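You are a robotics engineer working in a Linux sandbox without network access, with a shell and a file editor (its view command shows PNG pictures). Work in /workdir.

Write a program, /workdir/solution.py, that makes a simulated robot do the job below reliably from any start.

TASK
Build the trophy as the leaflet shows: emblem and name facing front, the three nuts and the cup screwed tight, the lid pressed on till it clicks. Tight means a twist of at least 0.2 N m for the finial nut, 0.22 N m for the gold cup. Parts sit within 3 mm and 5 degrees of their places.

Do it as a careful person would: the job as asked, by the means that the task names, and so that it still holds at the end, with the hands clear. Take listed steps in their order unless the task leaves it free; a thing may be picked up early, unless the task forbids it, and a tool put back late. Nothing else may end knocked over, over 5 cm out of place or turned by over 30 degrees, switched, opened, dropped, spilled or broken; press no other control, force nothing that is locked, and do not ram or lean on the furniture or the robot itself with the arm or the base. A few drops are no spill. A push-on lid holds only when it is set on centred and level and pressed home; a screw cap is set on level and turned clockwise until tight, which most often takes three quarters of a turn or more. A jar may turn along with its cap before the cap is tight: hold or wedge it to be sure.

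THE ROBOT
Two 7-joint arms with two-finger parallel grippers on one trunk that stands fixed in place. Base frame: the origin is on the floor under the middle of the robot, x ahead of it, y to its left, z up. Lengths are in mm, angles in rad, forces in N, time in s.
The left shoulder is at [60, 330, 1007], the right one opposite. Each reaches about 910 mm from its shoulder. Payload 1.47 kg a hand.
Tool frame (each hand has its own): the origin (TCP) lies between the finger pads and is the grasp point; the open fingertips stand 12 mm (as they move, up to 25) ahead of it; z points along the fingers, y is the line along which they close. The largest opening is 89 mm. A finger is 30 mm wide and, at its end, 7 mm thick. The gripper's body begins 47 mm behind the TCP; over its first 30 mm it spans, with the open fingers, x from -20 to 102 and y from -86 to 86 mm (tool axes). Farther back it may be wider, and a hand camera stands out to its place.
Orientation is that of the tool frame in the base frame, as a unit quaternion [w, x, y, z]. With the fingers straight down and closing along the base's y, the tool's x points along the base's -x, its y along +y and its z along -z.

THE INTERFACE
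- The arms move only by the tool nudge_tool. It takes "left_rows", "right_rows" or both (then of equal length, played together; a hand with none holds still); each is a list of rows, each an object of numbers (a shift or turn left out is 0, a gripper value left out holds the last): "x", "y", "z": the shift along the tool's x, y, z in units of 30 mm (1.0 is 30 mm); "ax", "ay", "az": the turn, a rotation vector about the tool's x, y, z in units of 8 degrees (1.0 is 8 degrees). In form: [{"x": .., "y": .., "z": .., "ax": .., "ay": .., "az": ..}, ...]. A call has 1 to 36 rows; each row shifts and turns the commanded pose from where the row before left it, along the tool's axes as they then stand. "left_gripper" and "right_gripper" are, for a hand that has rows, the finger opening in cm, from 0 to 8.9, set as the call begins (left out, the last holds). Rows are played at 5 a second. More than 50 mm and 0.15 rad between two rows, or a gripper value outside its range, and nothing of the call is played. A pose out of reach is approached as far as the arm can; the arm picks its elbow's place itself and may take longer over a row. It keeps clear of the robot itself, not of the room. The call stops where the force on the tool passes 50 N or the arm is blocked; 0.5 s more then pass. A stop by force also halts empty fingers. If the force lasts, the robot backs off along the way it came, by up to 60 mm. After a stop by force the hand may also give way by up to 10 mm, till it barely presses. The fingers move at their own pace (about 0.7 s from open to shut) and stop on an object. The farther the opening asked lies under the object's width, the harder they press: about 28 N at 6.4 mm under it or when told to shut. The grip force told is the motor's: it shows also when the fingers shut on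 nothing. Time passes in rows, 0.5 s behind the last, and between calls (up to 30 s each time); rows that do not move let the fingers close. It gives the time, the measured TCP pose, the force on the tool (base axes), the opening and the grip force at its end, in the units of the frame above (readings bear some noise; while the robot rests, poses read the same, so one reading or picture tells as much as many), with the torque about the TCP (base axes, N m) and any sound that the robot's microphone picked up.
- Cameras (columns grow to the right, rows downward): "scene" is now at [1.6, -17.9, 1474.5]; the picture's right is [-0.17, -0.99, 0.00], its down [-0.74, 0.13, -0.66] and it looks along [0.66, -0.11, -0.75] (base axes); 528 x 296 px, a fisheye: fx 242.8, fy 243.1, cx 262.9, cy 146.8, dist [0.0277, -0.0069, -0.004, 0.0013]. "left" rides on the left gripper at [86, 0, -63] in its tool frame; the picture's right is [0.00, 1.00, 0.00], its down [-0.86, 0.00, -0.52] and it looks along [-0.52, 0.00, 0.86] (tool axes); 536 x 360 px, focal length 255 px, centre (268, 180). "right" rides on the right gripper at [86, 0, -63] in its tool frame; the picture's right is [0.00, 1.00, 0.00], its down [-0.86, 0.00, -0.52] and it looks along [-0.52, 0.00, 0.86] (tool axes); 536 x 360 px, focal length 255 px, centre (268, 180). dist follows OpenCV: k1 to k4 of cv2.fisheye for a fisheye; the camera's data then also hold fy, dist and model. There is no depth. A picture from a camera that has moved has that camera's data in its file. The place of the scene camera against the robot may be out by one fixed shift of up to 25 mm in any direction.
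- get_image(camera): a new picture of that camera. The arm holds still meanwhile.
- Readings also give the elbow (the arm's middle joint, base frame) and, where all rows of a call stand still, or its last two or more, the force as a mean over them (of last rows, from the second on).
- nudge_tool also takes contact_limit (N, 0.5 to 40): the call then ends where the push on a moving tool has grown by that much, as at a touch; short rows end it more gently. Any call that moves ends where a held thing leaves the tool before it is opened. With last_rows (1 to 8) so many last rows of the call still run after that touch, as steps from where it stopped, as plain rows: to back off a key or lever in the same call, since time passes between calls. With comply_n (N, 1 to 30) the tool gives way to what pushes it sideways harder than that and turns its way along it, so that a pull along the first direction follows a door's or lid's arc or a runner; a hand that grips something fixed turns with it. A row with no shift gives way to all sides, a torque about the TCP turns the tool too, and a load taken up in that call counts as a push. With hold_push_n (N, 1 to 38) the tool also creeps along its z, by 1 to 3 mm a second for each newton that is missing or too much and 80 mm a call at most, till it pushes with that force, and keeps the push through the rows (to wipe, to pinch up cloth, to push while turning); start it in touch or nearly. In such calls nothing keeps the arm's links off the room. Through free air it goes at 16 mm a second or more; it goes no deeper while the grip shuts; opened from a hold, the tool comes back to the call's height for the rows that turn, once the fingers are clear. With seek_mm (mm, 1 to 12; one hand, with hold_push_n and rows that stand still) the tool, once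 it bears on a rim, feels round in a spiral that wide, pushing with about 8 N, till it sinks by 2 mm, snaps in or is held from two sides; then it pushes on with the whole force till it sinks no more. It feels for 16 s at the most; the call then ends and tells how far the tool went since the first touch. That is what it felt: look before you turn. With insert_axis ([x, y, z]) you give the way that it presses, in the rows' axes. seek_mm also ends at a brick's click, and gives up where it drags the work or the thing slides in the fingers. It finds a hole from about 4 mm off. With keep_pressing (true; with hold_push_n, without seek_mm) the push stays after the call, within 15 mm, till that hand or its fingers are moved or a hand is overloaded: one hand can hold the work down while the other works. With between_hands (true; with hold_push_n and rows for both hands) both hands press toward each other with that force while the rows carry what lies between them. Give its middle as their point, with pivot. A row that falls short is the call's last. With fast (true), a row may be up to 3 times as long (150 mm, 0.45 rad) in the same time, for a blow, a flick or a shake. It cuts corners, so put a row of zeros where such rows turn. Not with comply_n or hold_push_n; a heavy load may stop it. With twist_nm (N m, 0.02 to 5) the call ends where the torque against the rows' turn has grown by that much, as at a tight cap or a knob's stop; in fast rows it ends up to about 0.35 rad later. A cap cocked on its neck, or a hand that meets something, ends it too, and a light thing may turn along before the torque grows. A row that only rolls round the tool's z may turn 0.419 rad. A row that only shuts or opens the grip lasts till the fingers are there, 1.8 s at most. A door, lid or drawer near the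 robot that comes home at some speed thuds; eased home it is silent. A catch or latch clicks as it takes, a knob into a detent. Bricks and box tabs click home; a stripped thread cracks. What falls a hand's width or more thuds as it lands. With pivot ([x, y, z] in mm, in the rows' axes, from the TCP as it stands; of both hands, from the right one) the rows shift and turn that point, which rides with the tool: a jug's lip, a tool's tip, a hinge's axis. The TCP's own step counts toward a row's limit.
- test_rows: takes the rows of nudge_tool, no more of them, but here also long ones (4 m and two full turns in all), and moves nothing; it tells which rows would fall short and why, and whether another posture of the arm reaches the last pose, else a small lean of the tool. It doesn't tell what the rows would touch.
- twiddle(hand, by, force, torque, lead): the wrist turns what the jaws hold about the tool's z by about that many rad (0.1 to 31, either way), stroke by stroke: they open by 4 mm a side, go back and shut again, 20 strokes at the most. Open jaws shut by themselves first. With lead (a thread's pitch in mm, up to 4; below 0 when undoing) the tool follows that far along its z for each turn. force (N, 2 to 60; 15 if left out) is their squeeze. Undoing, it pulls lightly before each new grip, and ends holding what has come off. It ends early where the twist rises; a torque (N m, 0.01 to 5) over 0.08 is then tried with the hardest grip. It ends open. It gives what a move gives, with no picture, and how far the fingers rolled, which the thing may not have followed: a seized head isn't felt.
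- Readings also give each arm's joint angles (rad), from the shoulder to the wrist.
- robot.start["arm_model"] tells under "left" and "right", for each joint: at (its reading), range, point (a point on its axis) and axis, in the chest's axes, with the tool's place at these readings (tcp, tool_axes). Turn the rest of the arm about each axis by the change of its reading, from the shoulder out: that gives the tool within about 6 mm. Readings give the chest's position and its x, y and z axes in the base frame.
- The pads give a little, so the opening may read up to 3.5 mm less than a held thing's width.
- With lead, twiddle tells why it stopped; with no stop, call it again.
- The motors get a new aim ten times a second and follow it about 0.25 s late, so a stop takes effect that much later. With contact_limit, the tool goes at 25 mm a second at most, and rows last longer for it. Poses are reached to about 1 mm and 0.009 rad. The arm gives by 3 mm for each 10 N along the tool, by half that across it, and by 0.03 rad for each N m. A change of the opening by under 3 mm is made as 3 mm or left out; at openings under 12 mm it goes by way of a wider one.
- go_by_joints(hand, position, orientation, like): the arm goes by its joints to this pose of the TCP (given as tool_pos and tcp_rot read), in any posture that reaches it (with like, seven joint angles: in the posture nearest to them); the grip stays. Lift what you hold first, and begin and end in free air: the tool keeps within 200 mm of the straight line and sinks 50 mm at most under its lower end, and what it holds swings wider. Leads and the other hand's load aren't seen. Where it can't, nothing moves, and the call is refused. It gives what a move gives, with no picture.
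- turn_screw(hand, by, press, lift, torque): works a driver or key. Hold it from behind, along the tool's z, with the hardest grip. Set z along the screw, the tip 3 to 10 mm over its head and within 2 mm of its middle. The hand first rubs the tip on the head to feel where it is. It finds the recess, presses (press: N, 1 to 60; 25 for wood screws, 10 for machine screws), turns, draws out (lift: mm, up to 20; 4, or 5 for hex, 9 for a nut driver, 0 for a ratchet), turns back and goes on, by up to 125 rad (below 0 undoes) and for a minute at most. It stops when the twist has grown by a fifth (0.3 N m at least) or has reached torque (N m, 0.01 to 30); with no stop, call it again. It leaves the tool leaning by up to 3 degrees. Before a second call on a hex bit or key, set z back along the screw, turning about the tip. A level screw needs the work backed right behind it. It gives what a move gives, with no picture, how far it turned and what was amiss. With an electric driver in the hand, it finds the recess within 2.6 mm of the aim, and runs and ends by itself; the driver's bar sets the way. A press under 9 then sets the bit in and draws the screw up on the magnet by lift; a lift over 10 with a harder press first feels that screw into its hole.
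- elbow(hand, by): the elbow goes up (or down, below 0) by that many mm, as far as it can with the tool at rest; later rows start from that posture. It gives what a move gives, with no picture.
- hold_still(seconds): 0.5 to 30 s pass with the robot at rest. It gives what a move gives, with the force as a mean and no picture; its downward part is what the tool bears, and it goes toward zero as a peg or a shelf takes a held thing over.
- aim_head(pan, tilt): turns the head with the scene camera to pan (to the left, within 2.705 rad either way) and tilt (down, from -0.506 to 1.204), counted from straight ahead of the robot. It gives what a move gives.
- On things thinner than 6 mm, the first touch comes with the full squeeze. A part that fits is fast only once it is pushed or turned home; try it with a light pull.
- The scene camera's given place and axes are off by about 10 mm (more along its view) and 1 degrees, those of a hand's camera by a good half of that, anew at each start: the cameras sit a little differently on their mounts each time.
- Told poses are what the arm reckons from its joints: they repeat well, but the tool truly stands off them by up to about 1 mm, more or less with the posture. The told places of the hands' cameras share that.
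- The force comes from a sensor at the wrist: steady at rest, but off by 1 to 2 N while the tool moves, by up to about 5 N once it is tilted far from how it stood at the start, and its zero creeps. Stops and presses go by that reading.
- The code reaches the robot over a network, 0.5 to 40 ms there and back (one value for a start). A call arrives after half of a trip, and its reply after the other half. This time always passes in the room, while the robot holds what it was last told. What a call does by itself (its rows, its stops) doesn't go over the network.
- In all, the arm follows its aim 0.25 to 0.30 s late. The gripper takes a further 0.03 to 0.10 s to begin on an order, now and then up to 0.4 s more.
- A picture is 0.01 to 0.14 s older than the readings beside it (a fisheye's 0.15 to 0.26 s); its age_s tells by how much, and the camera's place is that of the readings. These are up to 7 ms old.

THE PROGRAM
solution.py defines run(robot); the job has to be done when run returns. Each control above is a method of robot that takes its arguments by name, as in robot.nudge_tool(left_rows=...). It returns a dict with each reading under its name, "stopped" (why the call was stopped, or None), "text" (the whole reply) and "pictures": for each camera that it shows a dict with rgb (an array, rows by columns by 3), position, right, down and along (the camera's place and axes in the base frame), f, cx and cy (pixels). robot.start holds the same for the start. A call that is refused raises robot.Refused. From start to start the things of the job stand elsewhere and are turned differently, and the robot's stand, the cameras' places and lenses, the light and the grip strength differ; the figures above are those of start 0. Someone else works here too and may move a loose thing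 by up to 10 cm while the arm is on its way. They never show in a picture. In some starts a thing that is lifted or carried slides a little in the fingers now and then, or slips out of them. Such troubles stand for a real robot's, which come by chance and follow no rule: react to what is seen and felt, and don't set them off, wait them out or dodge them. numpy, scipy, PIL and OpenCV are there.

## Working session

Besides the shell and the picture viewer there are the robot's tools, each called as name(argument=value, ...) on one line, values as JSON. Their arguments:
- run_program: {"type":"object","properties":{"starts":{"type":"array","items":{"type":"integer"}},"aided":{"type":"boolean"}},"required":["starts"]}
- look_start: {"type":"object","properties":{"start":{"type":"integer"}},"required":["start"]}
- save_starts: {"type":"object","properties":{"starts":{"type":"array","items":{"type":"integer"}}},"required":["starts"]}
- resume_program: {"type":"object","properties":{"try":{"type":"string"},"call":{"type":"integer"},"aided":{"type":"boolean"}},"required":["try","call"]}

Start 0 reads:
t: 0.0
left_tool_pos: [445.1, 674.1, 1037.9]
left_tcp_rot: [0.001, -0.001, 1.0, 0.001]
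left_force: [0.0, 0.0, 0.0]
left_moment: [0.0, 0.0, 0.0]
left_width: 88.9
left_gripper_force: 0.1
left_joint angles: [-0.485, 0.131, -0.265, 1.686, 0.035, 1.33, 2.388]
left_elbow: [132.2, 383.2, 1291.0]
right_tool_pos: [347.1, -609.3, 1010.8]
right_tcp_rot: [0.0, 0.001, 1.0, 0.0]
right_force: [0.0, 0.0, 0.0]
right_moment: [0.0, 0.0, 0.0]
right_width: 88.9
right_gripper_force: 0.1
right_joint angles: [-0.929, -0.26, 0.141, 2.182, 0.038, 1.216, 2.339]
right_elbow: [51.1, -306.0, 1304.2]
chest position: [0.1, -0.0, 1007.1]
chest axes: [[1.0, -0.0004, 0.0], [0.0004, 1.0, 0.0], [0.0, 0.0, 1.0]]
head pan, tilt: [-0.171, 0.843]
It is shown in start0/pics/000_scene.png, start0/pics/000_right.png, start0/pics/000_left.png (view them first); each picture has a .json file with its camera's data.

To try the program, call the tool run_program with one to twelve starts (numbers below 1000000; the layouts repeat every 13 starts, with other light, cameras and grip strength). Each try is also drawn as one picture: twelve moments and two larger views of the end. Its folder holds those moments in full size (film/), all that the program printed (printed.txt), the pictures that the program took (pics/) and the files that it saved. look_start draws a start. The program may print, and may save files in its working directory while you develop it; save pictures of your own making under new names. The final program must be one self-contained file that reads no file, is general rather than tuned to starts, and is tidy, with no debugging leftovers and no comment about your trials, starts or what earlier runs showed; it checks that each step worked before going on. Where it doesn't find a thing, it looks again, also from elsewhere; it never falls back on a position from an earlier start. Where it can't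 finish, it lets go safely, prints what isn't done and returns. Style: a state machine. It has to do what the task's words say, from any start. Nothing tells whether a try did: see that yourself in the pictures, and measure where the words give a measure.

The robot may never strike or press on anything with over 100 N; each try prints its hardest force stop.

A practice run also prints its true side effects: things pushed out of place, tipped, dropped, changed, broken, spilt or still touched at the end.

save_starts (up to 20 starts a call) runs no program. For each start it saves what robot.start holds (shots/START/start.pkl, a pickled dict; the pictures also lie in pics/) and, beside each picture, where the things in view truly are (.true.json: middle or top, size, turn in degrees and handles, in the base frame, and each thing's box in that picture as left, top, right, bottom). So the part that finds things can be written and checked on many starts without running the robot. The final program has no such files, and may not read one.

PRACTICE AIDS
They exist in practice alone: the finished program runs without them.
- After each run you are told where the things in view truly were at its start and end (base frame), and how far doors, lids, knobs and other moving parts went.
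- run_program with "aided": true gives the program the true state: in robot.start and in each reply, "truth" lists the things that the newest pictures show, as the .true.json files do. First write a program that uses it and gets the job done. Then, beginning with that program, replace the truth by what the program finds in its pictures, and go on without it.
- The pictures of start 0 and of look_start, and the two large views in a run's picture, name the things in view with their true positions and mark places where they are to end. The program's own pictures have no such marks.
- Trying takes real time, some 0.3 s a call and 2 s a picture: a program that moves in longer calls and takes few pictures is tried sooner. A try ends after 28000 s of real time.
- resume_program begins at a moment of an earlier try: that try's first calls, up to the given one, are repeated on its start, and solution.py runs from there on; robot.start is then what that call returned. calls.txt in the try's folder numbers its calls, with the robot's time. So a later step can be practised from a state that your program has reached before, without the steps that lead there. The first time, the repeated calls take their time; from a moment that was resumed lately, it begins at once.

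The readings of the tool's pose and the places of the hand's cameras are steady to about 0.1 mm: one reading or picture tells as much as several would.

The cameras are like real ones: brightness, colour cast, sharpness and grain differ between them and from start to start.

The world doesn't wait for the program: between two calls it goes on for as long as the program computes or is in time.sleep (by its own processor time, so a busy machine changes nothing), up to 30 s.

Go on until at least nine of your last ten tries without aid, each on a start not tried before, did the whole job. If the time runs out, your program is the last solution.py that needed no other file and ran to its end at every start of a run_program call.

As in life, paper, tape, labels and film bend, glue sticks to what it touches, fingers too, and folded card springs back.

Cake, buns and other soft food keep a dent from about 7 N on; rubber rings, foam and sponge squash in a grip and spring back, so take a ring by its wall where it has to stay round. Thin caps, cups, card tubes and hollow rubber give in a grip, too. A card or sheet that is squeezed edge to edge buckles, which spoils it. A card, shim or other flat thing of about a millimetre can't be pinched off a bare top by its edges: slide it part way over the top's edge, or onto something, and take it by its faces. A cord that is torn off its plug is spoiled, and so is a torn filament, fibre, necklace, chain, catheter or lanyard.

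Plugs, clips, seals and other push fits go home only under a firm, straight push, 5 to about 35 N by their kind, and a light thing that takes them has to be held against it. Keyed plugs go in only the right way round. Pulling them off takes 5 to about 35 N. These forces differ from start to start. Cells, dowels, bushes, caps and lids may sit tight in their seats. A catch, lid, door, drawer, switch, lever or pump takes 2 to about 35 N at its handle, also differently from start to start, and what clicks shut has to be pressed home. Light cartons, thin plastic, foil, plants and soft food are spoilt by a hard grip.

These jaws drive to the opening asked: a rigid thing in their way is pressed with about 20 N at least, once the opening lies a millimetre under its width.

```bash
cd /workdir; ls -laR . | head -50; cat start0/pics/*.json; nproc; python3 -V
```

```text
.:
total 16
drwxr-xr-x  4 agent agent 4096 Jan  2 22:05 .
drwxr-xr-x 22 root  root  4096 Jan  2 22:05 ..
drwxr-xr-x  2 agent agent 4096 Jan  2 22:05 pics
drwxr-xr-x  3 agent agent 4096 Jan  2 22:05 start0

./pics:
total 8
drwxr-xr-x 2 agent agent 4096 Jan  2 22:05 .
drwxr-xr-x 4 agent agent 4096 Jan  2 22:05 ..

./start0:
total 12
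drwxr-xr-x 3 agent agent 4096 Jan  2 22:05 .
drwxr-xr-x 4 agent agent 4096 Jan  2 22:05 ..
drwxr-xr-x 2 agent agent 4096 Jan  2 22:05 pics

./start0/pics:
total 700
drwxr-xr-x 2 agent agent   4096 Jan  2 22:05 .
drwxr-xr-x 3 agent agent   4096 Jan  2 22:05 ..
-rw-r--r-- 1 agent agent    193 Jan  1  1970 000_left.json
-rw-r--r-- 1 agent agent 250391 Jan  1  1970 000_left.png
-rw-r--r-- 1 agent agent    195 Jan  1  1970 000_right.json
-rw-r--r-- 1 agent agent 201876 Jan  1  1970 000_right.png
-rw-r--r-- 1 agent agent    270 Jan  1  1970 000_scene.json
-rw-r--r-- 1 agent agent 236594 Jan  1  1970 000_scene.png
{"position": [359.3, 674.4, 1100.7], "right": [-0.0014, 1.0, 0.0012], "down": [0.8557, 0.0006, 0.5175], "along": [0.5175, 0.0017, -0.8557], "f": 254.8, "cx": 268.0, "cy": 180.0, "age_s": 0.019}{"position": [260.5, -609.3, 1073.6], "right": [0.001, 1.0, -0.0007], "down": [0.8561, -0.0005, 0.5166], "along": [0.5166, -0.0011, -0.8561], "f": 254.8, "cx": 268.0, "cy": 180.0, "age_s": 0.024}{"position": [1.6, -17.9, 1474.5], "right": [-0.1709, -0.9853, 0.0], "down": [-0.7361, 0.1277, -0.6648], "along": [0.655, -0.1136, -0.7471], "f": 242.8, "cx": 262.9, "cy": 146.8, "fy": 243.1, "dist": [0.0277, -0.0069, -0.004, 0.0013], "model": "fisheye", "age_s": 0.206}2
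Python 3.13.15
```

View /workdir/start0/pics/000_scene.png

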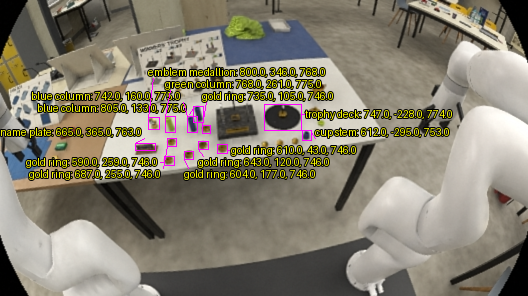

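View /workdir/start0/pics/000_right.png

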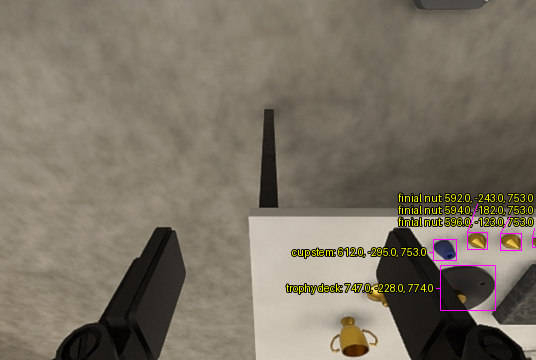

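View /workdir/start0/pics/000_left.png

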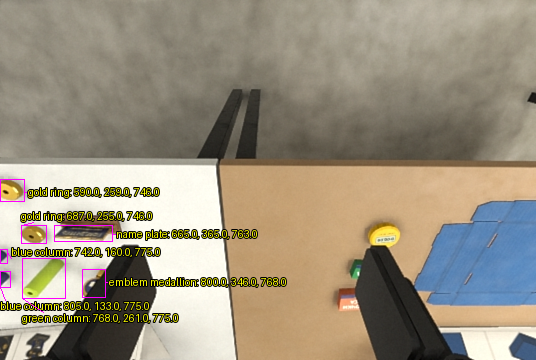

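save_starts(starts=[0,1,2,3,4,5,6,7,8,9,10,11,12])

```text
shots/0: start.pkl, pics/000_scene.true.json, pics/000_right.true.json, pics/000_left.true.json
shots/1: start.pkl, pics/000_scene.true.json, pics/000_right.true.json, pics/000_left.true.json
shots/2: start.pkl, pics/000_scene.true.json, pics/000_right.true.json, pics/000_left.true.json
shots/3: start.pkl, pics/000_scene.true.json, pics/000_right.true.json, pics/000_left.true.json
shots/4: start.pkl, pics/000_scene.true.json, pics/000_right.true.json, pics/000_left.true.json
shots/5: start.pkl, pics/000_scene.true.json, pics/000_right.true.json, pics/000_left.true.json
shots/6: start.pkl, pics/000_scene.true.json, pics/000_right.true.json, pics/000_left.true.json
shots/7: start.pkl, pics/000_scene.true.json, pics/000_right.true.json, pics/000_left.true.json
shots/8: start.pkl, pics/000_scene.true.json, pics/000_right.true.json, pics/000_left.true.json
shots/9: start.pkl, pics/000_scene.true.json, pics/000_right.true.json, pics/000_left.true.json
shots/10: start.pkl, pics/000_scene.true.json, pics/000_right.true.json, pics/000_left.true.json
shots/11: start.pkl, pics/000_scene.true.json, pics/000_right.true.json, pics/000_left.true.json
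shots/12: start.pkl, pics/000_scene.true.json, pics/000_right.true.json, pics/000_left.true.json
```

look_start(start=1)

```text
t: 0.0
left_tool_pos: [468.6, 225.6, 1010.4]
left_tcp_rot: [0.0, -0.001, 1.0, 0.0]
left_force: [0.0, 0.0, 0.0]
left_moment: [0.0, 0.0, 0.0]
left_width: 88.8
left_gripper_force: 0.0
left_joint angles: [1.361, -0.363, -0.977, 2.105, -0.314, 1.26, -2.627]
left_elbow: [87.1, 414.0, 1291.1]
right_tool_pos: [432.9, -162.3, 1005.0]
right_tcp_rot: [0.0, -0.001, 1.0, 0.0]
right_force: [0.0, 0.0, 0.0]
right_moment: [0.0, 0.0, 0.0]
right_width: 88.8
right_gripper_force: 0.0
right_joint angles: [1.449, -0.386, -0.897, 2.159, -0.316, 1.246, -2.45]
right_elbow: [91.0, -413.8, 1290.9]
chest position: [0.0, -0.1, 1007.1]
chest axes: [[1.0, -0.0004, 0.0], [0.0004, 1.0, 0.0], [0.0, 0.0, 1.0]]
head pan, tilt: [0.171, 1.07]
pictures: runs/002_start1/pics/000_scene.png, runs/002_start1/pics/000_right.png, runs/002_start1/pics/000_left.png
```

```bash
cd /workdir; ls -R shots/0 runs; cat shots/0/pics/000_scene.true.json; echo; python3 -c "
import pickle
d=pickle.load(open('shots/0/start.pkl','rb'))
for k,v in d.items():
    if k!='pictures': print(k, repr(v)[:2500])
"
```

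```text
runs:
002_start1

runs/002_start1:
pics

runs/002_start1/pics:
000_left.json
000_left.png
000_right.json
000_right.png
000_scene.json
000_scene.png

shots/0:
pics
start.pkl

shots/0/pics:
000_left.json
000_left.png
000_left.true.json
000_right.json
000_right.png
000_right.true.json
000_scene.json
000_scene.png
000_scene.true.json
{"time_s": 0.0, "things": [{"name": "gold ring", "centre": [610.0, 43.0, 746.0], "size": [36.0, 34.0, 12.0], "yaw": -80.0, "tilt": 0, "foot_top_z": [740.0, 752.0], "box": [217, 144, 227, 153]}, {"name": "gold ring", "centre": [735.0, 105.0, 746.0], "size": [36.0, 34.0, 12.0], "yaw": -94.0, "tilt": 0, "foot_top_z": [740.0, 752.0], "box": [202, 125, 210, 133]}, {"name": "blue column", "centre": [805.0, 133.0, 775.0], "size": [27.0, 26.0, 70.0], "yaw": -73.0, "tilt": 0, "foot_top_z": [740.0, 810.0], "box": [193, 106, 203, 122]}, {"name": "gold ring", "centre": [643.0, 120.0, 746.0], "size": [36.0, 34.0, 12.0], "yaw": -88.0, "tilt": 0, "foot_top_z": [740.0, 752.0], "box": [198, 141, 208, 149]}, {"name": "gold ring", "centre": [604.0, 177.0, 746.0], "size": [36.0, 34.0, 12.0], "yaw": -105.0, "tilt": 0, "foot_top_z": [740.0, 752.0], "box": [184, 151, 193, 159]}, {"name": "blue column", "centre": [742.0, 160.0, 775.0], "size": [27.0, 26.0, 70.0], "yaw": -92.0, "tilt": 0, "foot_top_z": [740.0, 810.0], "box": [187, 116, 197, 132]}, {"name": "gold ring", "centre": [590.0, 259.0, 746.0], "size": [36.0, 34.0, 12.0], "yaw": -96.0, "tilt": 0, "foot_top_z": [740.0, 752.0], "box": [164, 156, 174, 165]}, {"name": "gold ring", "centre": [687.0, 255.0, 746.0], "size": [36.0, 34.0, 12.0], "yaw": -69.0, "tilt": 0, "foot_top_z": [740.0, 752.0], "box": [167, 138, 176, 146]}, {"name": "green column", "centre": [768.0, 261.0, 775.0], "size": [27.0, 26.0, 70.0],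 "yaw": -88.0, "tilt": 0, "foot_top_z": [740.0, 810.0], "box": [165, 116, 175, 132]}, {"name": "emblem medallion", "centre": [800.0, 346.0, 768.0], "size": [42.0, 22.0, 57.0], "yaw": -120.0, "tilt": 0, "foot_top_z": [740.0, 797.0], "box": [148, 117, 159, 129]}, {"name": "name plate", "centre": [665.0, 365.0, 763.0], "size": [80.0, 4.0, 34.0], "yaw": -94.0, "tilt": 0, "foot_top_z": [746.0, 780.0], "box": [135, 143, 155, 150]}, {"name": "trophy deck", "centre": [747.0, -228.0, 774.0], "size": [160.0, 160.0, 68.0], "yaw": -83.0, "tilt": 0, "foot_top_z": [740.0, 808.0], "box": [264, 104, 301, 130]}, {"name": "cup stem", "centre": [612.0, -295.0, 753.0], "size": [31.0, 29.0, 26.0], "yaw": -101.0, "tilt": 0, "foot_top_z": [740.0, 766.0], "box": [302, 130, 311, 140]}, {"name": "finial nut", "centre": [596.0, -123.0, 753.0], "size": [26.0, 26.0, 26.0], "yaw": -65.0, "tilt": 0, "foot_top_z": [740.0, 766.0]}, {"name": "finial nut", "centre": [594.0, -182.0, 753.0], "size": [26.0, 26.0, 26.0], "yaw": -85.0, "tilt": 0, "foot_top_z": [740.0, 766.0]}, {"name": "finial nut", "centre": [592.0, -243.0, 753.0], "size": [26.0, 26.0, 26.0], "yaw": -113.0, "tilt": 0, "foot_top_z": [740.0, 766.0]}]}
stopped None
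text 't: 0.0\nleft_tool_pos: [445.1, 674.1, 1037.9]\nleft_tcp_rot: [0.001, -0.001, 1.0, 0.001]\nleft_force: [0.0, 0.0, 0.0]\nleft_moment: [0.0, 0.0, 0.0]\nleft_width: 88.9\nleft_gripper_force: 0.1\nleft_joint angles: [-0.485, 0.131, -0.265, 1.686, 0.035, 1.33, 2.388]\nleft_elbow: [132.2, 383.2, 1291.0]\nright_tool_pos: [347.1, -609.3, 1010.8]\nright_tcp_rot: [0.0, 0.001, 1.0, 0.0]\nright_force: [0.0, 0.0, 0.0]\nright_moment: [0.0, 0.0, 0.0]\nright_width: 88.9\nright_gripper_force: 0.1\nright_joint angles: [-0.929, -0.26, 0.141, 2.182, 0.038, 1.216, 2.339]\nright_elbow: [51.1, -306.0, 1304.2]\nchest position: [0.1, -0.0, 1007.1]\nchest axes: [[1.0, -0.0004, 0.0], [0.0004, 1.0, 0.0], [0.0, 0.0, 1.0]]\nhead pan, tilt: [-0.171, 0.843]'
t 0.0
left_tool_pos [445.1, 674.1, 1037.9]
left_tcp_rot [0.001, -0.001, 1.0, 0.001]
left_force [0.0, 0.0, 0.0]
left_moment [0.0, 0.0, 0.0]
left_width 88.9
left_gripper_force 0.1
left_joint angles [-0.485, 0.131, -0.265, 1.686, 0.035, 1.33, 2.388]
left_elbow [132.2, 383.2, 1291.0]
right_tool_pos [347.1, -609.3, 1010.8]
right_tcp_rot [0.0, 0.001, 1.0, 0.0]
right_force [0.0, 0.0, 0.0]
right_moment [0.0, 0.0, 0.0]
right_width 88.9
right_gripper_force 0.1
right_joint angles [-0.929, -0.26, 0.141, 2.182, 0.038, 1.216, 2.339]
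right_elbow [51.1, -306.0, 1304.2]
chest position [0.1, -0.0, 1007.1]
chest axes [[1.0, -0.0004, 0.0], [0.0004, 1.0, 0.0], [0.0, 0.0, 1.0]]
head pan, tilt [-0.171, 0.843]
arm_model {'left': {'at': [-0.48468, 0.1302, -0.26459, 1.68512, 0.03473, 1.32942, 2.38761], 'range': [[-3.05433, 3.05433], [-2.02458, 2.05949], [-3.05433, 3.05433], [-0.05236, 3.15905], [-3.05433, 3.05433], [-1.65806, 3.10669], [-3.05433, 3.05433]], 'point': [[60.0, 330.0, 0.0], [60.0, 330.0, 0.0], [93.7, 347.7, 290.5], [131.7, 383.3, 283.9], [389.2, 622.0, 277.7], [389.2, 622.0, 277.7], [444.6, 674.2, 180.8]], 'axis': [[0.0, 0.0, -1.0], [-0.4659, 0.8848, 0.0], [-0.115, -0.0605, -0.9915], [-0.6791, 0.7332, 0.034], [-0.7071, -0.6659, 0.2377], [-0.6856, 0.728, 0.0002], [-0.0009, -0.0011, 1.0]], 'slides': [False, False, False, False, False, False, False], 'tcp': [444.7, 674.4, 31.1], 'tool_axes': [[-1.0, -0.0014, -0.0009], [-0.0014, 1.0, 0.0011], [0.0009, 0.0011, -1.0]]}, 'right': {'at': [-0.92817, -0.25953, 0.1419, 2.18184, 0.0384, 1.21667, 2.33822], 'range': [[-3.05433, 3.05433], [-2.02458, 2.05949], [-3.05433, 3.05433], [-0.05236, 3.15905], [-3.05433, 3.05433], [-1.65806, 3.10669], [-3.05433, 3.05433]], 'point': [[60.0, -330.0, 0.0], [60.0, -330.0, 0.0], [14.9, -269.8, 283.2], [51.0, -305.6, 296.5], [294.6, -554.3, 250.5], [294.6, -554.3, 250.5], [347.3, -609.1, 153.6]], 'axis': [[0.0, 0.0, 1.0], [0.8005, 0.5993, 0.0], [-0.1538, 0.2055, 0.9665], [0.7106, 0.7027, -0.0363], [0.6506, -0.6758, -0.3464], [0.7204, 0.6936, -0.0002], [0.0002, -0.0005, -1.0]], 'slides': [False, False, False, False, False, False, False], 'tcp': [347.3, -609.1, 3.8], 'tool_axes': [[-1.0, 0.0009, -0.0002], [0.0009, 1.0, -0.0005], [0.0002, -0.0005, -1.0]]}}
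```

View /workdir/runs/002_start1/pics/000_scene.png

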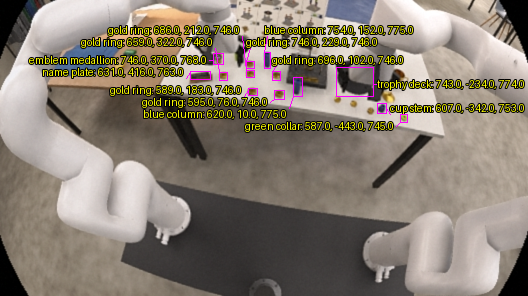

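View /workdir/runs/002_start1/pics/000_left.png

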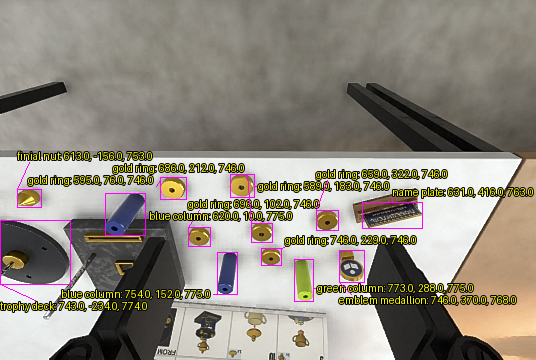

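View /workdir/runs/002_start1/pics/000_right.png

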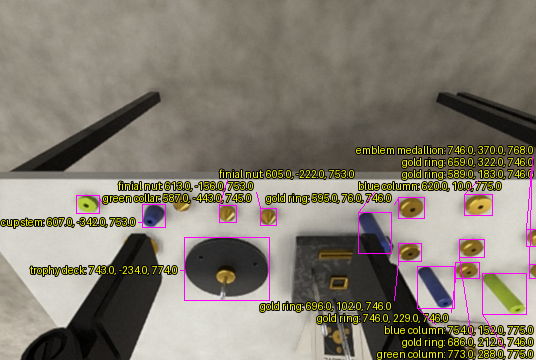

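```bash
cd /workdir; python3 -c "
import json,pickle,glob
for s in range(13):
    d=pickle.load(open(f'shots/{s}/start.pkl','rb'))
    print('==',s,d['left_tool_pos'],d['right_tool_pos'],d['head pan, tilt'],d['chest position'])
    seen={}
    for c in ['scene','left','right']:
        for t in json.load(open(f'shots/{s}/pics/000_{c}.true.json'))['things']:
            seen[(t['name'],tuple(t['centre']))]=t
    for k in sorted(seen):
        t=seen[k]; print('  ',t['name'],t['centre'],t['size'],t['yaw'],t['tilt'],t['foot_top_z'],{a:b for a,b in t.items() if a not in ('name','centre','size','yaw','tilt','foot_top_z','box')} or '')
"
```

```text
== 0 [445.1, 674.1, 1037.9] [347.1, -609.3, 1010.8] [-0.171, 0.843] [0.1, -0.0, 1007.1]
   blue column [742.0, 160.0, 775.0] [27.0, 26.0, 70.0] -92.0 0 [740.0, 810.0] 
   blue column [805.0, 133.0, 775.0] [27.0, 26.0, 70.0] -73.0 0 [740.0, 810.0] 
   cup stem [612.0, -295.0, 753.0] [31.0, 29.0, 26.0] -101.0 0 [740.0, 766.0] 
   emblem medallion [800.0, 346.0, 768.0] [42.0, 22.0, 57.0] -120.0 0 [740.0, 797.0] 
   finial nut [592.0, -243.0, 753.0] [26.0, 26.0, 26.0] -113.0 0 [740.0, 766.0] 
   finial nut [594.0, -182.0, 753.0] [26.0, 26.0, 26.0] -85.0 0 [740.0, 766.0] 
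   finial nut [596.0, -123.0, 753.0] [26.0, 26.0, 26.0] -65.0 0 [740.0, 766.0] 
   gold ring [590.0, 259.0, 746.0] [36.0, 34.0, 12.0] -96.0 0 [740.0, 752.0] 
   gold ring [604.0, 177.0, 746.0] [36.0, 34.0, 12.0] -105.0 0 [740.0, 752.0] 
   gold ring [610.0, 43.0, 746.0] [36.0, 34.0, 12.0] -80.0 0 [740.0, 752.0] 
   gold ring [643.0, 120.0, 746.0] [36.0, 34.0, 12.0] -88.0 0 [740.0, 752.0] 
   gold ring [687.0, 255.0, 746.0] [36.0, 34.0, 12.0] -69.0 0 [740.0, 752.0] 
   gold ring [735.0, 105.0, 746.0] [36.0, 34.0, 12.0] -94.0 0 [740.0, 752.0] 
   green column [768.0, 261.0, 775.0] [27.0, 26.0, 70.0] -88.0 0 [740.0, 810.0] 
   name plate [665.0, 365.0, 763.0] [80.0, 4.0, 34.0] -94.0 0 [746.0, 780.0] 
   trophy deck [747.0, -228.0, 774.0] [160.0, 160.0, 68.0] -83.0 0 [740.0, 808.0] 
== 1 [468.6, 225.6, 1010.4] [432.9, -162.3, 1005.0] [0.171, 1.07] [0.0, -0.1, 1007.1]
   blue column [620.0, 10.0, 775.0] [27.0, 26.0, 70.0] -75.0 0 [740.0, 810.0] 
   blue column [754.0, 152.0, 775.0] [27.0, 26.0, 70.0] -66.0 0 [740.0, 810.0] 
   cup stem [607.0, -342.0, 753.0] [31.0, 29.0, 26.0] -104.0 0 [740.0, 766.0] 
   emblem medallion [746.0, 370.0, 768.0] [42.0, 22.0, 57.0] -83.0 0 [740.0, 797.0] 
   finial nut [605.0, -222.0, 753.0] [26.0, 26.0, 26.0] -85.0 0 [740.0, 766.0] 
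   finial nut [613.0, -156.0, 753.0] [26.0, 26.0, 26.0] -103.0 0 [740.0, 766.0] 
   gold ring [589.0, 183.0, 746.0] [36.0, 34.0, 12.0] -119.0 0 [740.0, 752.0] 
   gold ring [595.0, 76.0, 746.0] [36.0, 34.0, 12.0] -82.0 0 [740.0, 752.0] 
   gold ring [659.0, 322.0, 746.0] [36.0, 34.0, 12.0] -79.0 0 [740.0, 752.0] 
   gold ring [686.0, 212.0, 746.0] [36.0, 34.0, 12.0] -99.0 0 [740.0, 752.0] 
   gold ring [696.0, 102.0, 746.0] [36.0, 34.0, 12.0] -84.0 0 [740.0, 752.0] 
   gold ring [746.0, 229.0, 746.0] [36.0, 34.0, 12.0] -105.0 0 [740.0, 752.0] 
   green collar [587.0, -443.0, 745.0] [30.0, 29.0, 10.0] -92.0 0 [740.0, 750.0] 
   green column [773.0, 288.0, 775.0] [27.0, 26.0, 70.0] -99.0 0 [740.0, 810.0] 
   name plate [631.0, 416.0, 763.0] [80.0, 4.0, 34.0] -71.0 0 [746.0, 780.0] 
   trophy deck [743.0, -234.0, 774.0] [160.0, 160.0, 68.0] -100.0 0 [740.0, 808.0] 
== 2 [441.6, 139.4, 1003.0] [404.6, -224.0, 1065.8] [0.035, 0.991] [0.1, 0.1, 1006.9]
   blue column [750.0, 144.0, 775.0] [27.0, 26.0, 70.0] -92.0 0 [740.0, 810.0] 
   blue column [756.0, 192.0, 775.0] [27.0, 26.0, 70.0] -90.0 0 [740.0, 810.0] 
   cup stem [624.0, -361.0, 753.0] [31.0, 29.0, 26.0] -79.0 0 [740.0, 766.0] 
   emblem medallion [721.0, 357.0, 768.0] [42.0, 22.0, 57.0] -88.0 0 [740.0, 797.0] 
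   finial nut [592.0, -228.0, 753.0] [26.0, 26.0, 26.0] -124.0 0 [740.0, 766.0] 
   finial nut [627.0, -166.0, 753.0] [26.0, 26.0, 26.0] -117.0 0 [740.0, 766.0] 
   gold ring [582.0, 211.0, 746.0] [36.0, 34.0, 12.0] -93.0 0 [740.0, 752.0] 
   gold ring [607.0, 58.0, 746.0] [36.0, 34.0, 12.0] -99.0 0 [740.0, 752.0] 
   gold ring [617.0, 285.0, 746.0] [36.0, 34.0, 12.0] -78.0 0 [740.0, 752.0] 
   gold ring [632.0, 125.0, 746.0] [36.0, 34.0, 12.0] -81.0 0 [740.0, 752.0] 
   gold ring [638.0, 198.0, 746.0] [36.0, 34.0, 12.0] -92.0 0 [740.0, 752.0] 
   gold ring [695.0, 102.0, 746.0] [36.0, 34.0, 12.0] -113.0 0 [740.0, 752.0] 
   green collar [648.0, -439.0, 745.0] [30.0, 29.0, 10.0] -123.0 0 [740.0, 750.0] 
   green column [758.0, 262.0, 775.0] [27.0, 26.0, 70.0] -78.0 0 [740.0, 810.0] 
   name plate [655.0, 387.0, 763.0] [80.0, 4.0, 34.0] -99.0 0 [746.0, 780.0] 
   trophy deck [763.0, -230.0, 774.0] [160.0, 160.0, 68.0] -101.0 0 [740.0, 808.0] 
== 3 [436.3, 153.8, 989.7] [524.1, -306.0, 1003.0] [0.134, 0.855] [0.0, 0.0, 1007.0]
   blue column [743.0, 123.0, 775.0] [27.0, 26.0, 70.0] -110.0 0 [740.0, 810.0] 
   blue column [805.0, 119.0, 775.0] [27.0, 26.0, 70.0] -118.0 0 [740.0, 810.0] 
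   cup stem [624.0, -313.0, 753.0] [31.0, 29.0, 26.0] -99.0 0 [740.0, 766.0] 
   emblem medallion [782.0, 301.0, 768.0] [42.0, 22.0, 57.0] -111.0 0 [740.0, 797.0] 
   finial nut [597.0, -145.0, 753.0] [26.0, 26.0, 26.0] -74.0 0 [740.0, 766.0] 
   finial nut [603.0, -39.0, 753.0] [26.0, 26.0, 26.0] -120.0 0 [740.0, 766.0] 
   gold ring [599.0, 121.0, 746.0] [36.0, 34.0, 12.0] -98.0 0 [740.0, 752.0] 
   gold ring [607.0, 40.0, 746.0] [36.0, 34.0, 12.0] -103.0 0 [740.0, 752.0] 
   gold ring [608.0, 197.0, 746.0] [36.0, 34.0, 12.0] -74.0 0 [740.0, 752.0] 
   gold ring [614.0, 253.0, 746.0] [36.0, 34.0, 12.0] -86.0 0 [740.0, 752.0] 
   gold ring [659.0, 108.0, 746.0] [36.0, 34.0, 12.0] -112.0 0 [740.0, 752.0] 
   gold ring [669.0, 307.0, 746.0] [36.0, 34.0, 12.0] -92.0 0 [740.0, 752.0] 
   green collar [743.0, -349.0, 745.0] [30.0, 29.0, 10.0] -113.0 0 [740.0, 750.0] 
   green column [765.0, 215.0, 775.0] [27.0, 26.0, 70.0] -56.0 0 [740.0, 810.0] 
   name plate [631.0, 409.0, 763.0] [80.0, 4.0, 34.0] -68.0 0 [746.0, 780.0] 
   trophy deck [746.0, -222.0, 774.0] [160.0, 160.0, 68.0] -88.0 0 [740.0, 808.0] 
== 4 [429.6, 171.8, 1022.5] [405.7, -221.1, 1098.0] [-0.087, 0.838] [-0.1, -0.1, 1007.1]
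   blue column [622.0, 36.0, 775.0] [27.0, 26.0, 70.0] -80.0 0 [740.0, 810.0] 
   blue column [742.0, 107.0, 775.0] [27.0, 26.0, 70.0] -104.0 0 [740.0, 810.0] 
   cup stem [610.0, -336.0, 753.0] [31.0, 29.0, 26.0] -75.0 0 [740.0, 766.0] 
   emblem medallion [746.0, 365.0, 768.0] [42.0, 22.0, 57.0] -71.0 0 [740.0, 797.0] 
   finial nut [589.0, -143.0, 753.0] [26.0, 26.0, 26.0] -79.0 0 [740.0, 766.0] 
   finial nut [608.0, -204.0, 753.0] [26.0, 26.0, 26.0] -107.0 0 [740.0, 766.0] 
   gold ring [582.0, 265.0, 746.0] [36.0, 34.0, 12.0] -91.0 0 [740.0, 752.0] 
   gold ring [588.0, 180.0, 746.0] [36.0, 34.0, 12.0] -81.0 0 [740.0, 752.0] 
   gold ring [629.0, 107.0, 746.0] [36.0, 34.0, 12.0] -119.0 0 [740.0, 752.0] 
   gold ring [686.0, 92.0, 746.0] [36.0, 34.0, 12.0] -92.0 0 [740.0, 752.0] 
   gold ring [710.0, 180.0, 746.0] [36.0, 34.0, 12.0] -83.0 0 [740.0, 752.0] 
   gold ring [744.0, 294.0, 746.0] [36.0, 34.0, 12.0] -121.0 0 [740.0, 752.0] 
   green collar [630.0, -454.0, 745.0] [30.0, 29.0, 10.0] -88.0 0 [740.0, 750.0] 
   green column [761.0, 201.0, 775.0] [27.0, 26.0, 70.0] -77.0 0 [740.0, 810.0] 
   name plate [652.0, 353.0, 763.0] [80.0, 4.0, 34.0] -89.0 0 [746.0, 780.0] 
   trophy deck [741.0, -231.0, 774.0] [160.0, 160.0, 68.0] -98.0 0 [740.0, 808.0] 
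== 5 [436.6, 153.8, 1070.4] [445.2, -207.4, 1058.5] [-0.15, 1.056] [-0.1, 0.2, 1006.8]
   blue column [734.0, 136.0, 775.0] [27.0, 26.0, 70.0] -103.0 0 [740.0, 810.0] 
   blue column [745.0, 195.0, 775.0] [27.0, 26.0, 70.0] -102.0 0 [740.0, 810.0] 
   cup stem [628.0, -327.0, 753.0] [31.0, 29.0, 26.0] -106.0 0 [740.0, 766.0] 
   emblem medallion [698.0, 376.0, 768.0] [42.0, 22.0, 57.0] -84.0 0 [740.0, 797.0] 
   finial nut [598.0, -131.0, 753.0] [26.0, 26.0, 26.0] -113.0 0 [740.0, 766.0] 
   finial nut [652.0, -179.0, 753.0] [26.0, 26.0, 26.0] -93.0 0 [740.0, 766.0] 
   gold ring [603.0, 39.0, 746.0] [36.0, 34.0, 12.0] -82.0 0 [740.0, 752.0] 
   gold ring [604.0, 183.0, 746.0] [36.0, 34.0, 12.0] -89.0 0 [740.0, 752.0] 
   gold ring [614.0, 239.0, 746.0] [36.0, 34.0, 12.0] -91.0 0 [740.0, 752.0] 
   gold ring [616.0, 294.0, 746.0] [36.0, 34.0, 12.0] -82.0 0 [740.0, 752.0] 
   gold ring [629.0, 107.0, 746.0] [36.0, 34.0, 12.0] -109.0 0 [740.0, 752.0] 
   gold ring [672.0, 173.0, 746.0] [36.0, 34.0, 12.0] -83.0 0 [740.0, 752.0] 
   green collar [607.0, -445.0, 745.0] [30.0, 29.0, 10.0] -96.0 0 [740.0, 750.0] 
   green column [739.0, 284.0, 775.0] [27.0, 26.0, 70.0] -100.0 0 [740.0, 810.0] 
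   name plate [609.0, 385.0, 763.0] [80.0, 4.0, 34.0] -110.0 0 [746.0, 780.0] 
   trophy deck [782.0, -225.0, 774.0] [160.0, 160.0, 68.0] -83.0 0 [740.0, 808.0] 
== 6 [347.8, 608.9, 1042.1] [414.2, -206.1, 1067.6] [-0.021, 0.803] [-0.1, 0.0, 1006.9]
   blue column [742.0, 202.0, 775.0] [27.0, 26.0, 70.0] -79.0 0 [740.0, 810.0] 
   blue column [752.0, 128.0, 775.0] [27.0, 26.0, 70.0] -76.0 0 [740.0, 810.0] 
   cup stem [728.0, -258.0, 753.0] [31.0, 29.0, 26.0] -85.0 0 [740.0, 766.0] 
   emblem medallion [736.0, 372.0, 768.0] [42.0, 22.0, 57.0] -99.0 0 [740.0, 797.0] 
   finial nut [588.0, -155.0, 753.0] [26.0, 26.0, 26.0] -65.0 0 [740.0, 766.0] 
   finial nut [719.0, -174.0, 753.0] [26.0, 26.0, 26.0] -55.0 0 [740.0, 766.0] 
   gold ring [581.0, 41.0, 746.0] [36.0, 34.0, 12.0] -86.0 0 [740.0, 752.0] 
   gold ring [594.0, 271.0, 746.0] [36.0, 34.0, 12.0] -87.0 0 [740.0, 752.0] 
   gold ring [603.0, 119.0, 746.0] [36.0, 34.0, 12.0] -94.0 0 [740.0, 752.0] 
   gold ring [618.0, 195.0, 746.0] [36.0, 34.0, 12.0] -92.0 0 [740.0, 752.0] 
   gold ring [682.0, 200.0, 746.0] [36.0, 34.0, 12.0] -111.0 0 [740.0, 752.0] 
   gold ring [725.0, 310.0, 746.0] [36.0, 34.0, 12.0] -69.0 0 [740.0, 752.0] 
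   green collar [605.0, -339.0, 745.0] [30.0, 29.0, 10.0] -85.0 0 [740.0, 750.0] 
   green column [753.0, 251.0, 775.0] [27.0, 26.0, 70.0] -87.0 0 [740.0, 810.0] 
   name plate [650.0, 392.0, 763.0] [80.0, 4.0, 34.0] -70.0 0 [746.0, 780.0] 
   trophy deck [871.0, -214.0, 774.0] [160.0, 160.0, 68.0] -87.0 0 [740.0, 808.0] 
== 7 [421.0, 191.0, 1016.5] [449.1, -262.7, 998.7] [-0.086, 0.857] [-0.2, 0.1, 1007.0]
   blue column [756.0, 182.0, 775.0] [27.0, 26.0, 70.0] -78.0 0 [740.0, 810.0] 
   blue column [781.0, 101.0, 775.0] [27.0, 26.0, 70.0] -107.0 0 [740.0, 810.0] 
   cup stem [618.0, -358.0, 753.0] [31.0, 29.0, 26.0] -65.0 0 [740.0, 766.0] 
   emblem medallion [694.0, 384.0, 768.0] [42.0, 22.0, 57.0] -72.0 0 [740.0, 797.0] 
   finial nut [591.0, -186.0, 753.0] [26.0, 26.0, 26.0] -96.0 0 [740.0, 766.0] 
   finial nut [615.0, -74.0, 753.0] [26.0, 26.0, 26.0] -100.0 0 [740.0, 766.0] 
   gold ring [589.0, 262.0, 746.0] [36.0, 34.0, 12.0] -100.0 0 [740.0, 752.0] 
   gold ring [615.0, 192.0, 746.0] [36.0, 34.0, 12.0] -88.0 0 [740.0, 752.0] 
   gold ring [616.0, 108.0, 746.0] [36.0, 34.0, 12.0] -76.0 0 [740.0, 752.0] 
   gold ring [669.0, 325.0, 746.0] [36.0, 34.0, 12.0] -91.0 0 [740.0, 752.0] 
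   gold ring [684.0, 172.0, 746.0] [36.0, 34.0, 12.0] -100.0 0 [740.0, 752.0] 
   gold ring [729.0, 113.0, 746.0] [36.0, 34.0, 12.0] -81.0 0 [740.0, 752.0] 
   green collar [688.0, -347.0, 745.0] [30.0, 29.0, 10.0] -105.0 0 [740.0, 750.0] 
   green column [750.0, 249.0, 775.0] [27.0, 26.0, 70.0] -122.0 0 [740.0, 810.0] 
   name plate [603.0, 384.0, 763.0] [80.0, 4.0, 34.0] -90.0 0 [746.0, 780.0] 
   trophy deck [747.0, -217.0, 774.0] [160.0, 160.0, 68.0] -83.0 0 [740.0, 808.0] 
== 8 [450.7, 667.3, 1037.3] [407.3, -220.5, 1033.1] [0.171, 0.785] [-0.1, 0.1, 1006.9]
   blue column [735.0, 102.0, 775.0] [27.0, 26.0, 70.0] -57.0 0 [740.0, 810.0] 
   blue column [751.0, 204.0, 775.0] [27.0, 26.0, 70.0] -90.0 0 [740.0, 810.0] 
   cup stem [589.0, -347.0, 753.0] [31.0, 29.0, 26.0] -90.0 0 [740.0, 766.0] 
   emblem medallion [690.0, 351.0, 768.0] [42.0, 22.0, 57.0] -94.0 0 [740.0, 797.0] 
   finial nut [597.0, -34.0, 753.0] [26.0, 26.0, 26.0] -94.0 0 [740.0, 766.0] 
   finial nut [600.0, -203.0, 753.0] [26.0, 26.0, 26.0] -75.0 0 [740.0, 766.0] 
   gold ring [601.0, 46.0, 746.0] [36.0, 34.0, 12.0] -122.0 0 [740.0, 752.0] 
   gold ring [606.0, 191.0, 746.0] [36.0, 34.0, 12.0] -97.0 0 [740.0, 752.0] 
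   gold ring [609.0, 273.0, 746.0] [36.0, 34.0, 12.0] -78.0 0 [740.0, 752.0] 
   gold ring [634.0, 126.0, 746.0] [36.0, 34.0, 12.0] -115.0 0 [740.0, 752.0] 
   gold ring [692.0, 254.0, 746.0] [36.0, 34.0, 12.0] -61.0 0 [740.0, 752.0] 
   gold ring [702.0, 193.0, 746.0] [36.0, 34.0, 12.0] -101.0 0 [740.0, 752.0] 
   green collar [661.0, -461.0, 745.0] [30.0, 29.0, 10.0] -82.0 0 [740.0, 750.0] 
   green column [745.0, 269.0, 775.0] [27.0, 26.0, 70.0] -96.0 0 [740.0, 810.0] 
   name plate [631.0, 372.0, 763.0] [80.0, 4.0, 34.0] -94.0 0 [746.0, 780.0] 
   trophy deck [754.0, -236.0, 774.0] [160.0, 160.0, 68.0] -90.0 0 [740.0, 808.0] 
== 9 [436.6, 154.2, 989.1] [429.3, -172.3, 1033.3] [0.321, 0.866] [-0.1, 0.0, 1006.9]
   blue column [746.0, 110.0, 775.0] [27.0, 26.0, 70.0] -111.0 0 [740.0, 810.0] 
   blue column [758.0, 174.0, 775.0] [27.0, 26.0, 70.0] -113.0 0 [740.0, 810.0] 
   cup stem [579.0, -224.0, 753.0] [31.0, 29.0, 26.0] -84.0 0 [740.0, 766.0] 
   emblem medallion [678.0, 323.0, 768.0] [42.0, 22.0, 57.0] -93.0 0 [740.0, 797.0] 
   finial nut [609.0, -42.0, 753.0] [26.0, 26.0, 26.0] -117.0 0 [740.0, 766.0] 
   finial nut [645.0, -163.0, 753.0] [26.0, 26.0, 26.0] -75.0 0 [740.0, 766.0] 
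   gold ring [596.0, 19.0, 746.0] [36.0, 34.0, 12.0] -80.0 0 [740.0, 752.0] 
   gold ring [601.0, 164.0, 746.0] [36.0, 34.0, 12.0] -108.0 0 [740.0, 752.0] 
   gold ring [605.0, 101.0, 746.0] [36.0, 34.0, 12.0] -59.0 0 [740.0, 752.0] 
   gold ring [606.0, 300.0, 746.0] [36.0, 34.0, 12.0] -95.0 0 [740.0, 752.0] 
   gold ring [658.0, 235.0, 746.0] [36.0, 34.0, 12.0] -66.0 0 [740.0, 752.0] 
   gold ring [703.0, 171.0, 746.0] [36.0, 34.0, 12.0] -93.0 0 [740.0, 752.0] 
   green collar [652.0, -276.0, 745.0] [30.0, 29.0, 10.0] -99.0 0 [740.0, 750.0] 
   green column [762.0, 300.0, 775.0] [27.0, 26.0, 70.0] -83.0 0 [740.0, 810.0] 
   name plate [607.0, 396.0, 763.0] [80.0, 4.0, 34.0] -104.0 0 [746.0, 780.0] 
   trophy deck [787.0, -233.0, 774.0] [160.0, 160.0, 68.0] -99.0 0 [740.0, 808.0] 
== 10 [435.5, 156.4, 1005.8] [437.1, -152.5, 1023.7] [-0.133, 1.009] [0.2, -0.0, 1006.9]
   blue column [735.0, 125.0, 775.0] [27.0, 26.0, 70.0] -120.0 0 [740.0, 810.0] 
   blue column [796.0, 161.0, 775.0] [27.0, 26.0, 70.0] -78.0 0 [740.0, 810.0] 
   cup stem [583.0, -330.0, 753.0] [31.0, 29.0, 26.0] -101.0 0 [740.0, 766.0] 
   emblem medallion [778.0, 350.0, 768.0] [42.0, 22.0, 57.0] -84.0 0 [740.0, 797.0] 
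   finial nut [579.0, -219.0, 753.0] [26.0, 26.0, 26.0] -100.0 0 [740.0, 766.0] 
   finial nut [585.0, -165.0, 753.0] [26.0, 26.0, 26.0] -114.0 0 [740.0, 766.0] 
   gold ring [586.0, 243.0, 746.0] [36.0, 34.0, 12.0] -90.0 0 [740.0, 752.0] 
   gold ring [596.0, 84.0, 746.0] [36.0, 34.0, 12.0] -112.0 0 [740.0, 752.0] 
   gold ring [598.0, 15.0, 746.0] [36.0, 34.0, 12.0] -85.0 0 [740.0, 752.0] 
   gold ring [612.0, 185.0, 746.0] [36.0, 34.0, 12.0] -70.0 0 [740.0, 752.0] 
   gold ring [660.0, 117.0, 746.0] [36.0, 34.0, 12.0] -106.0 0 [740.0, 752.0] 
   gold ring [689.0, 285.0, 746.0] [36.0, 34.0, 12.0] -126.0 0 [740.0, 752.0] 
   green collar [642.0, -292.0, 745.0] [30.0, 29.0, 10.0] -99.0 0 [740.0, 750.0] 
   green column [770.0, 281.0, 775.0] [27.0, 26.0, 70.0] -66.0 0 [740.0, 810.0] 
   name plate [608.0, 392.0, 763.0] [80.0, 4.0, 34.0] -72.0 0 [746.0, 780.0] 
   trophy deck [755.0, -236.0, 774.0] [160.0, 160.0, 68.0] -91.0 0 [740.0, 808.0] 
== 11 [445.6, 673.1, 1000.0] [410.6, -214.2, 1067.7] [0.195, 1.054] [0.1, -0.2, 1006.8]
   blue column [737.0, 204.0, 775.0] [27.0, 26.0, 70.0] -103.0 0 [740.0, 810.0] 
   blue column [755.0, 140.0, 775.0] [27.0, 26.0, 70.0] -73.0 0 [740.0, 810.0] 
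   cup stem [582.0, -331.0, 753.0] [31.0, 29.0, 26.0] -90.0 0 [740.0, 766.0] 
   emblem medallion [750.0, 343.0, 768.0] [42.0, 22.0, 57.0] -76.0 0 [740.0, 797.0] 
   finial nut [607.0, -53.0, 753.0] [26.0, 26.0, 26.0] -119.0 0 [740.0, 766.0] 
   finial nut [621.0, -122.0, 753.0] [26.0, 26.0, 26.0] -74.0 0 [740.0, 766.0] 
   gold ring [584.0, 13.0, 746.0] [36.0, 34.0, 12.0] -80.0 0 [740.0, 752.0] 
   gold ring [592.0, 297.0, 746.0] [36.0, 34.0, 12.0] -87.0 0 [740.0, 752.0] 
   gold ring [622.0, 119.0, 746.0] [36.0, 34.0, 12.0] -75.0 0 [740.0, 752.0] 
   gold ring [623.0, 184.0, 746.0] [36.0, 34.0, 12.0] -99.0 0 [740.0, 752.0] 
   gold ring [652.0, 270.0, 746.0] [36.0, 34.0, 12.0] -81.0 0 [740.0, 752.0] 
   gold ring [699.0, 126.0, 746.0] [36.0, 34.0, 12.0] -101.0 0 [740.0, 752.0] 
   green collar [608.0, -414.0, 745.0] [30.0, 29.0, 10.0] -74.0 0 [740.0, 750.0] 
   green column [741.0, 280.0, 775.0] [27.0, 26.0, 70.0] -94.0 0 [740.0, 810.0] 
   name plate [655.0, 363.0, 763.0] [80.0, 4.0, 34.0] -99.0 0 [746.0, 780.0] 
   trophy deck [739.0, -240.0, 774.0] [160.0, 160.0, 68.0] -88.0 0 [740.0, 808.0] 
== 12 [482.0, 231.7, 992.4] [356.3, -162.3, 1096.9] [0.197, 0.714] [0.0, 0.2, 1007.1]
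   blue column [742.0, 194.0, 775.0] [27.0, 26.0, 70.0] -79.0 0 [740.0, 810.0] 
   blue column [757.0, 117.0, 775.0] [27.0, 26.0, 70.0] -81.0 0 [740.0, 810.0] 
   cup stem [615.0, -360.0, 753.0] [31.0, 29.0, 26.0] -87.0 0 [740.0, 766.0] 
   emblem medallion [753.0, 370.0, 768.0] [42.0, 22.0, 57.0] -79.0 0 [740.0, 797.0] 
   finial nut [640.0, -229.0, 753.0] [26.0, 26.0, 26.0] -61.0 0 [740.0, 766.0] 
   finial nut [642.0, -158.0, 753.0] [26.0, 26.0, 26.0] -88.0 0 [740.0, 766.0] 
   gold ring [621.0, 281.0, 746.0] [36.0, 34.0, 12.0] -90.0 0 [740.0, 752.0] 
   gold ring [627.0, 113.0, 746.0] [36.0, 34.0, 12.0] -122.0 0 [740.0, 752.0] 
   gold ring [629.0, 175.0, 746.0] [36.0, 34.0, 12.0] -85.0 0 [740.0, 752.0] 
   gold ring [687.0, 251.0, 746.0] [36.0, 34.0, 12.0] -96.0 0 [740.0, 752.0] 
   gold ring [690.0, 105.0, 746.0] [36.0, 34.0, 12.0] -75.0 0 [740.0, 752.0] 
   gold ring [691.0, 191.0, 746.0] [36.0, 34.0, 12.0] -90.0 0 [740.0, 752.0] 
   green collar [620.0, -445.0, 745.0] [30.0, 29.0, 10.0] -101.0 0 [740.0, 750.0] 
   green column [759.0, 286.0, 775.0] [27.0, 26.0, 70.0] -91.0 0 [740.0, 810.0] 
   name plate [616.0, 377.0, 763.0] [80.0, 4.0, 34.0] -69.0 0 [746.0, 780.0] 
   trophy deck [789.0, -232.0, 774.0] [160.0, 160.0, 68.0] -86.0 0 [740.0, 808.0] 
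```

```bash
cd /workdir; mkdir -p my; python3 -c "
import pickle,cv2,numpy as np
ims=[]
for s in range(12):
    d=pickle.load(open(f'shots/{s}/start.pkl','rb'))
    ims.append(d['pictures']['scene']['rgb'][:,:,::-1])
print({k:v for k,v in d['pictures']['scene'].items() if k!='rgb'})
print({k:v for k,v in d['pictures']['left'].items() if k!='rgb'})
g=np.vstack([np.hstack(ims[i*3:i*3+3]) for i in range(4)])
cv2.imwrite('my/scenes.png',g)
"
```

```text
{'position': array([ -17.6,   16.8, 1454.2]), 'right': array([ 0.1944, -0.9809,  0.    ]), 'down': array([-0.8528, -0.169 , -0.4941]), 'along': array([ 0.4847,  0.096 , -0.8694]), 'f': 242.8, 'cx': 262.9, 'cy': 146.8, 'fy': 243.1, 'dist': array([ 0.0277, -0.0069, -0.004 ,  0.0013]), 'model': 'fisheye', 'age_s': 0.171}
{'position': array([ 359.6,  673.4, 1062.6]), 'right': array([5.e-04, 1.e+00, 1.e-04]), 'down': array([ 8.568e-01, -5.000e-04,  5.156e-01]), 'along': array([ 5.156e-01, -3.000e-04, -8.568e-01]), 'f': 254.8, 'cx': 268.0, 'cy': 180.0, 'age_s': 0.041}
```

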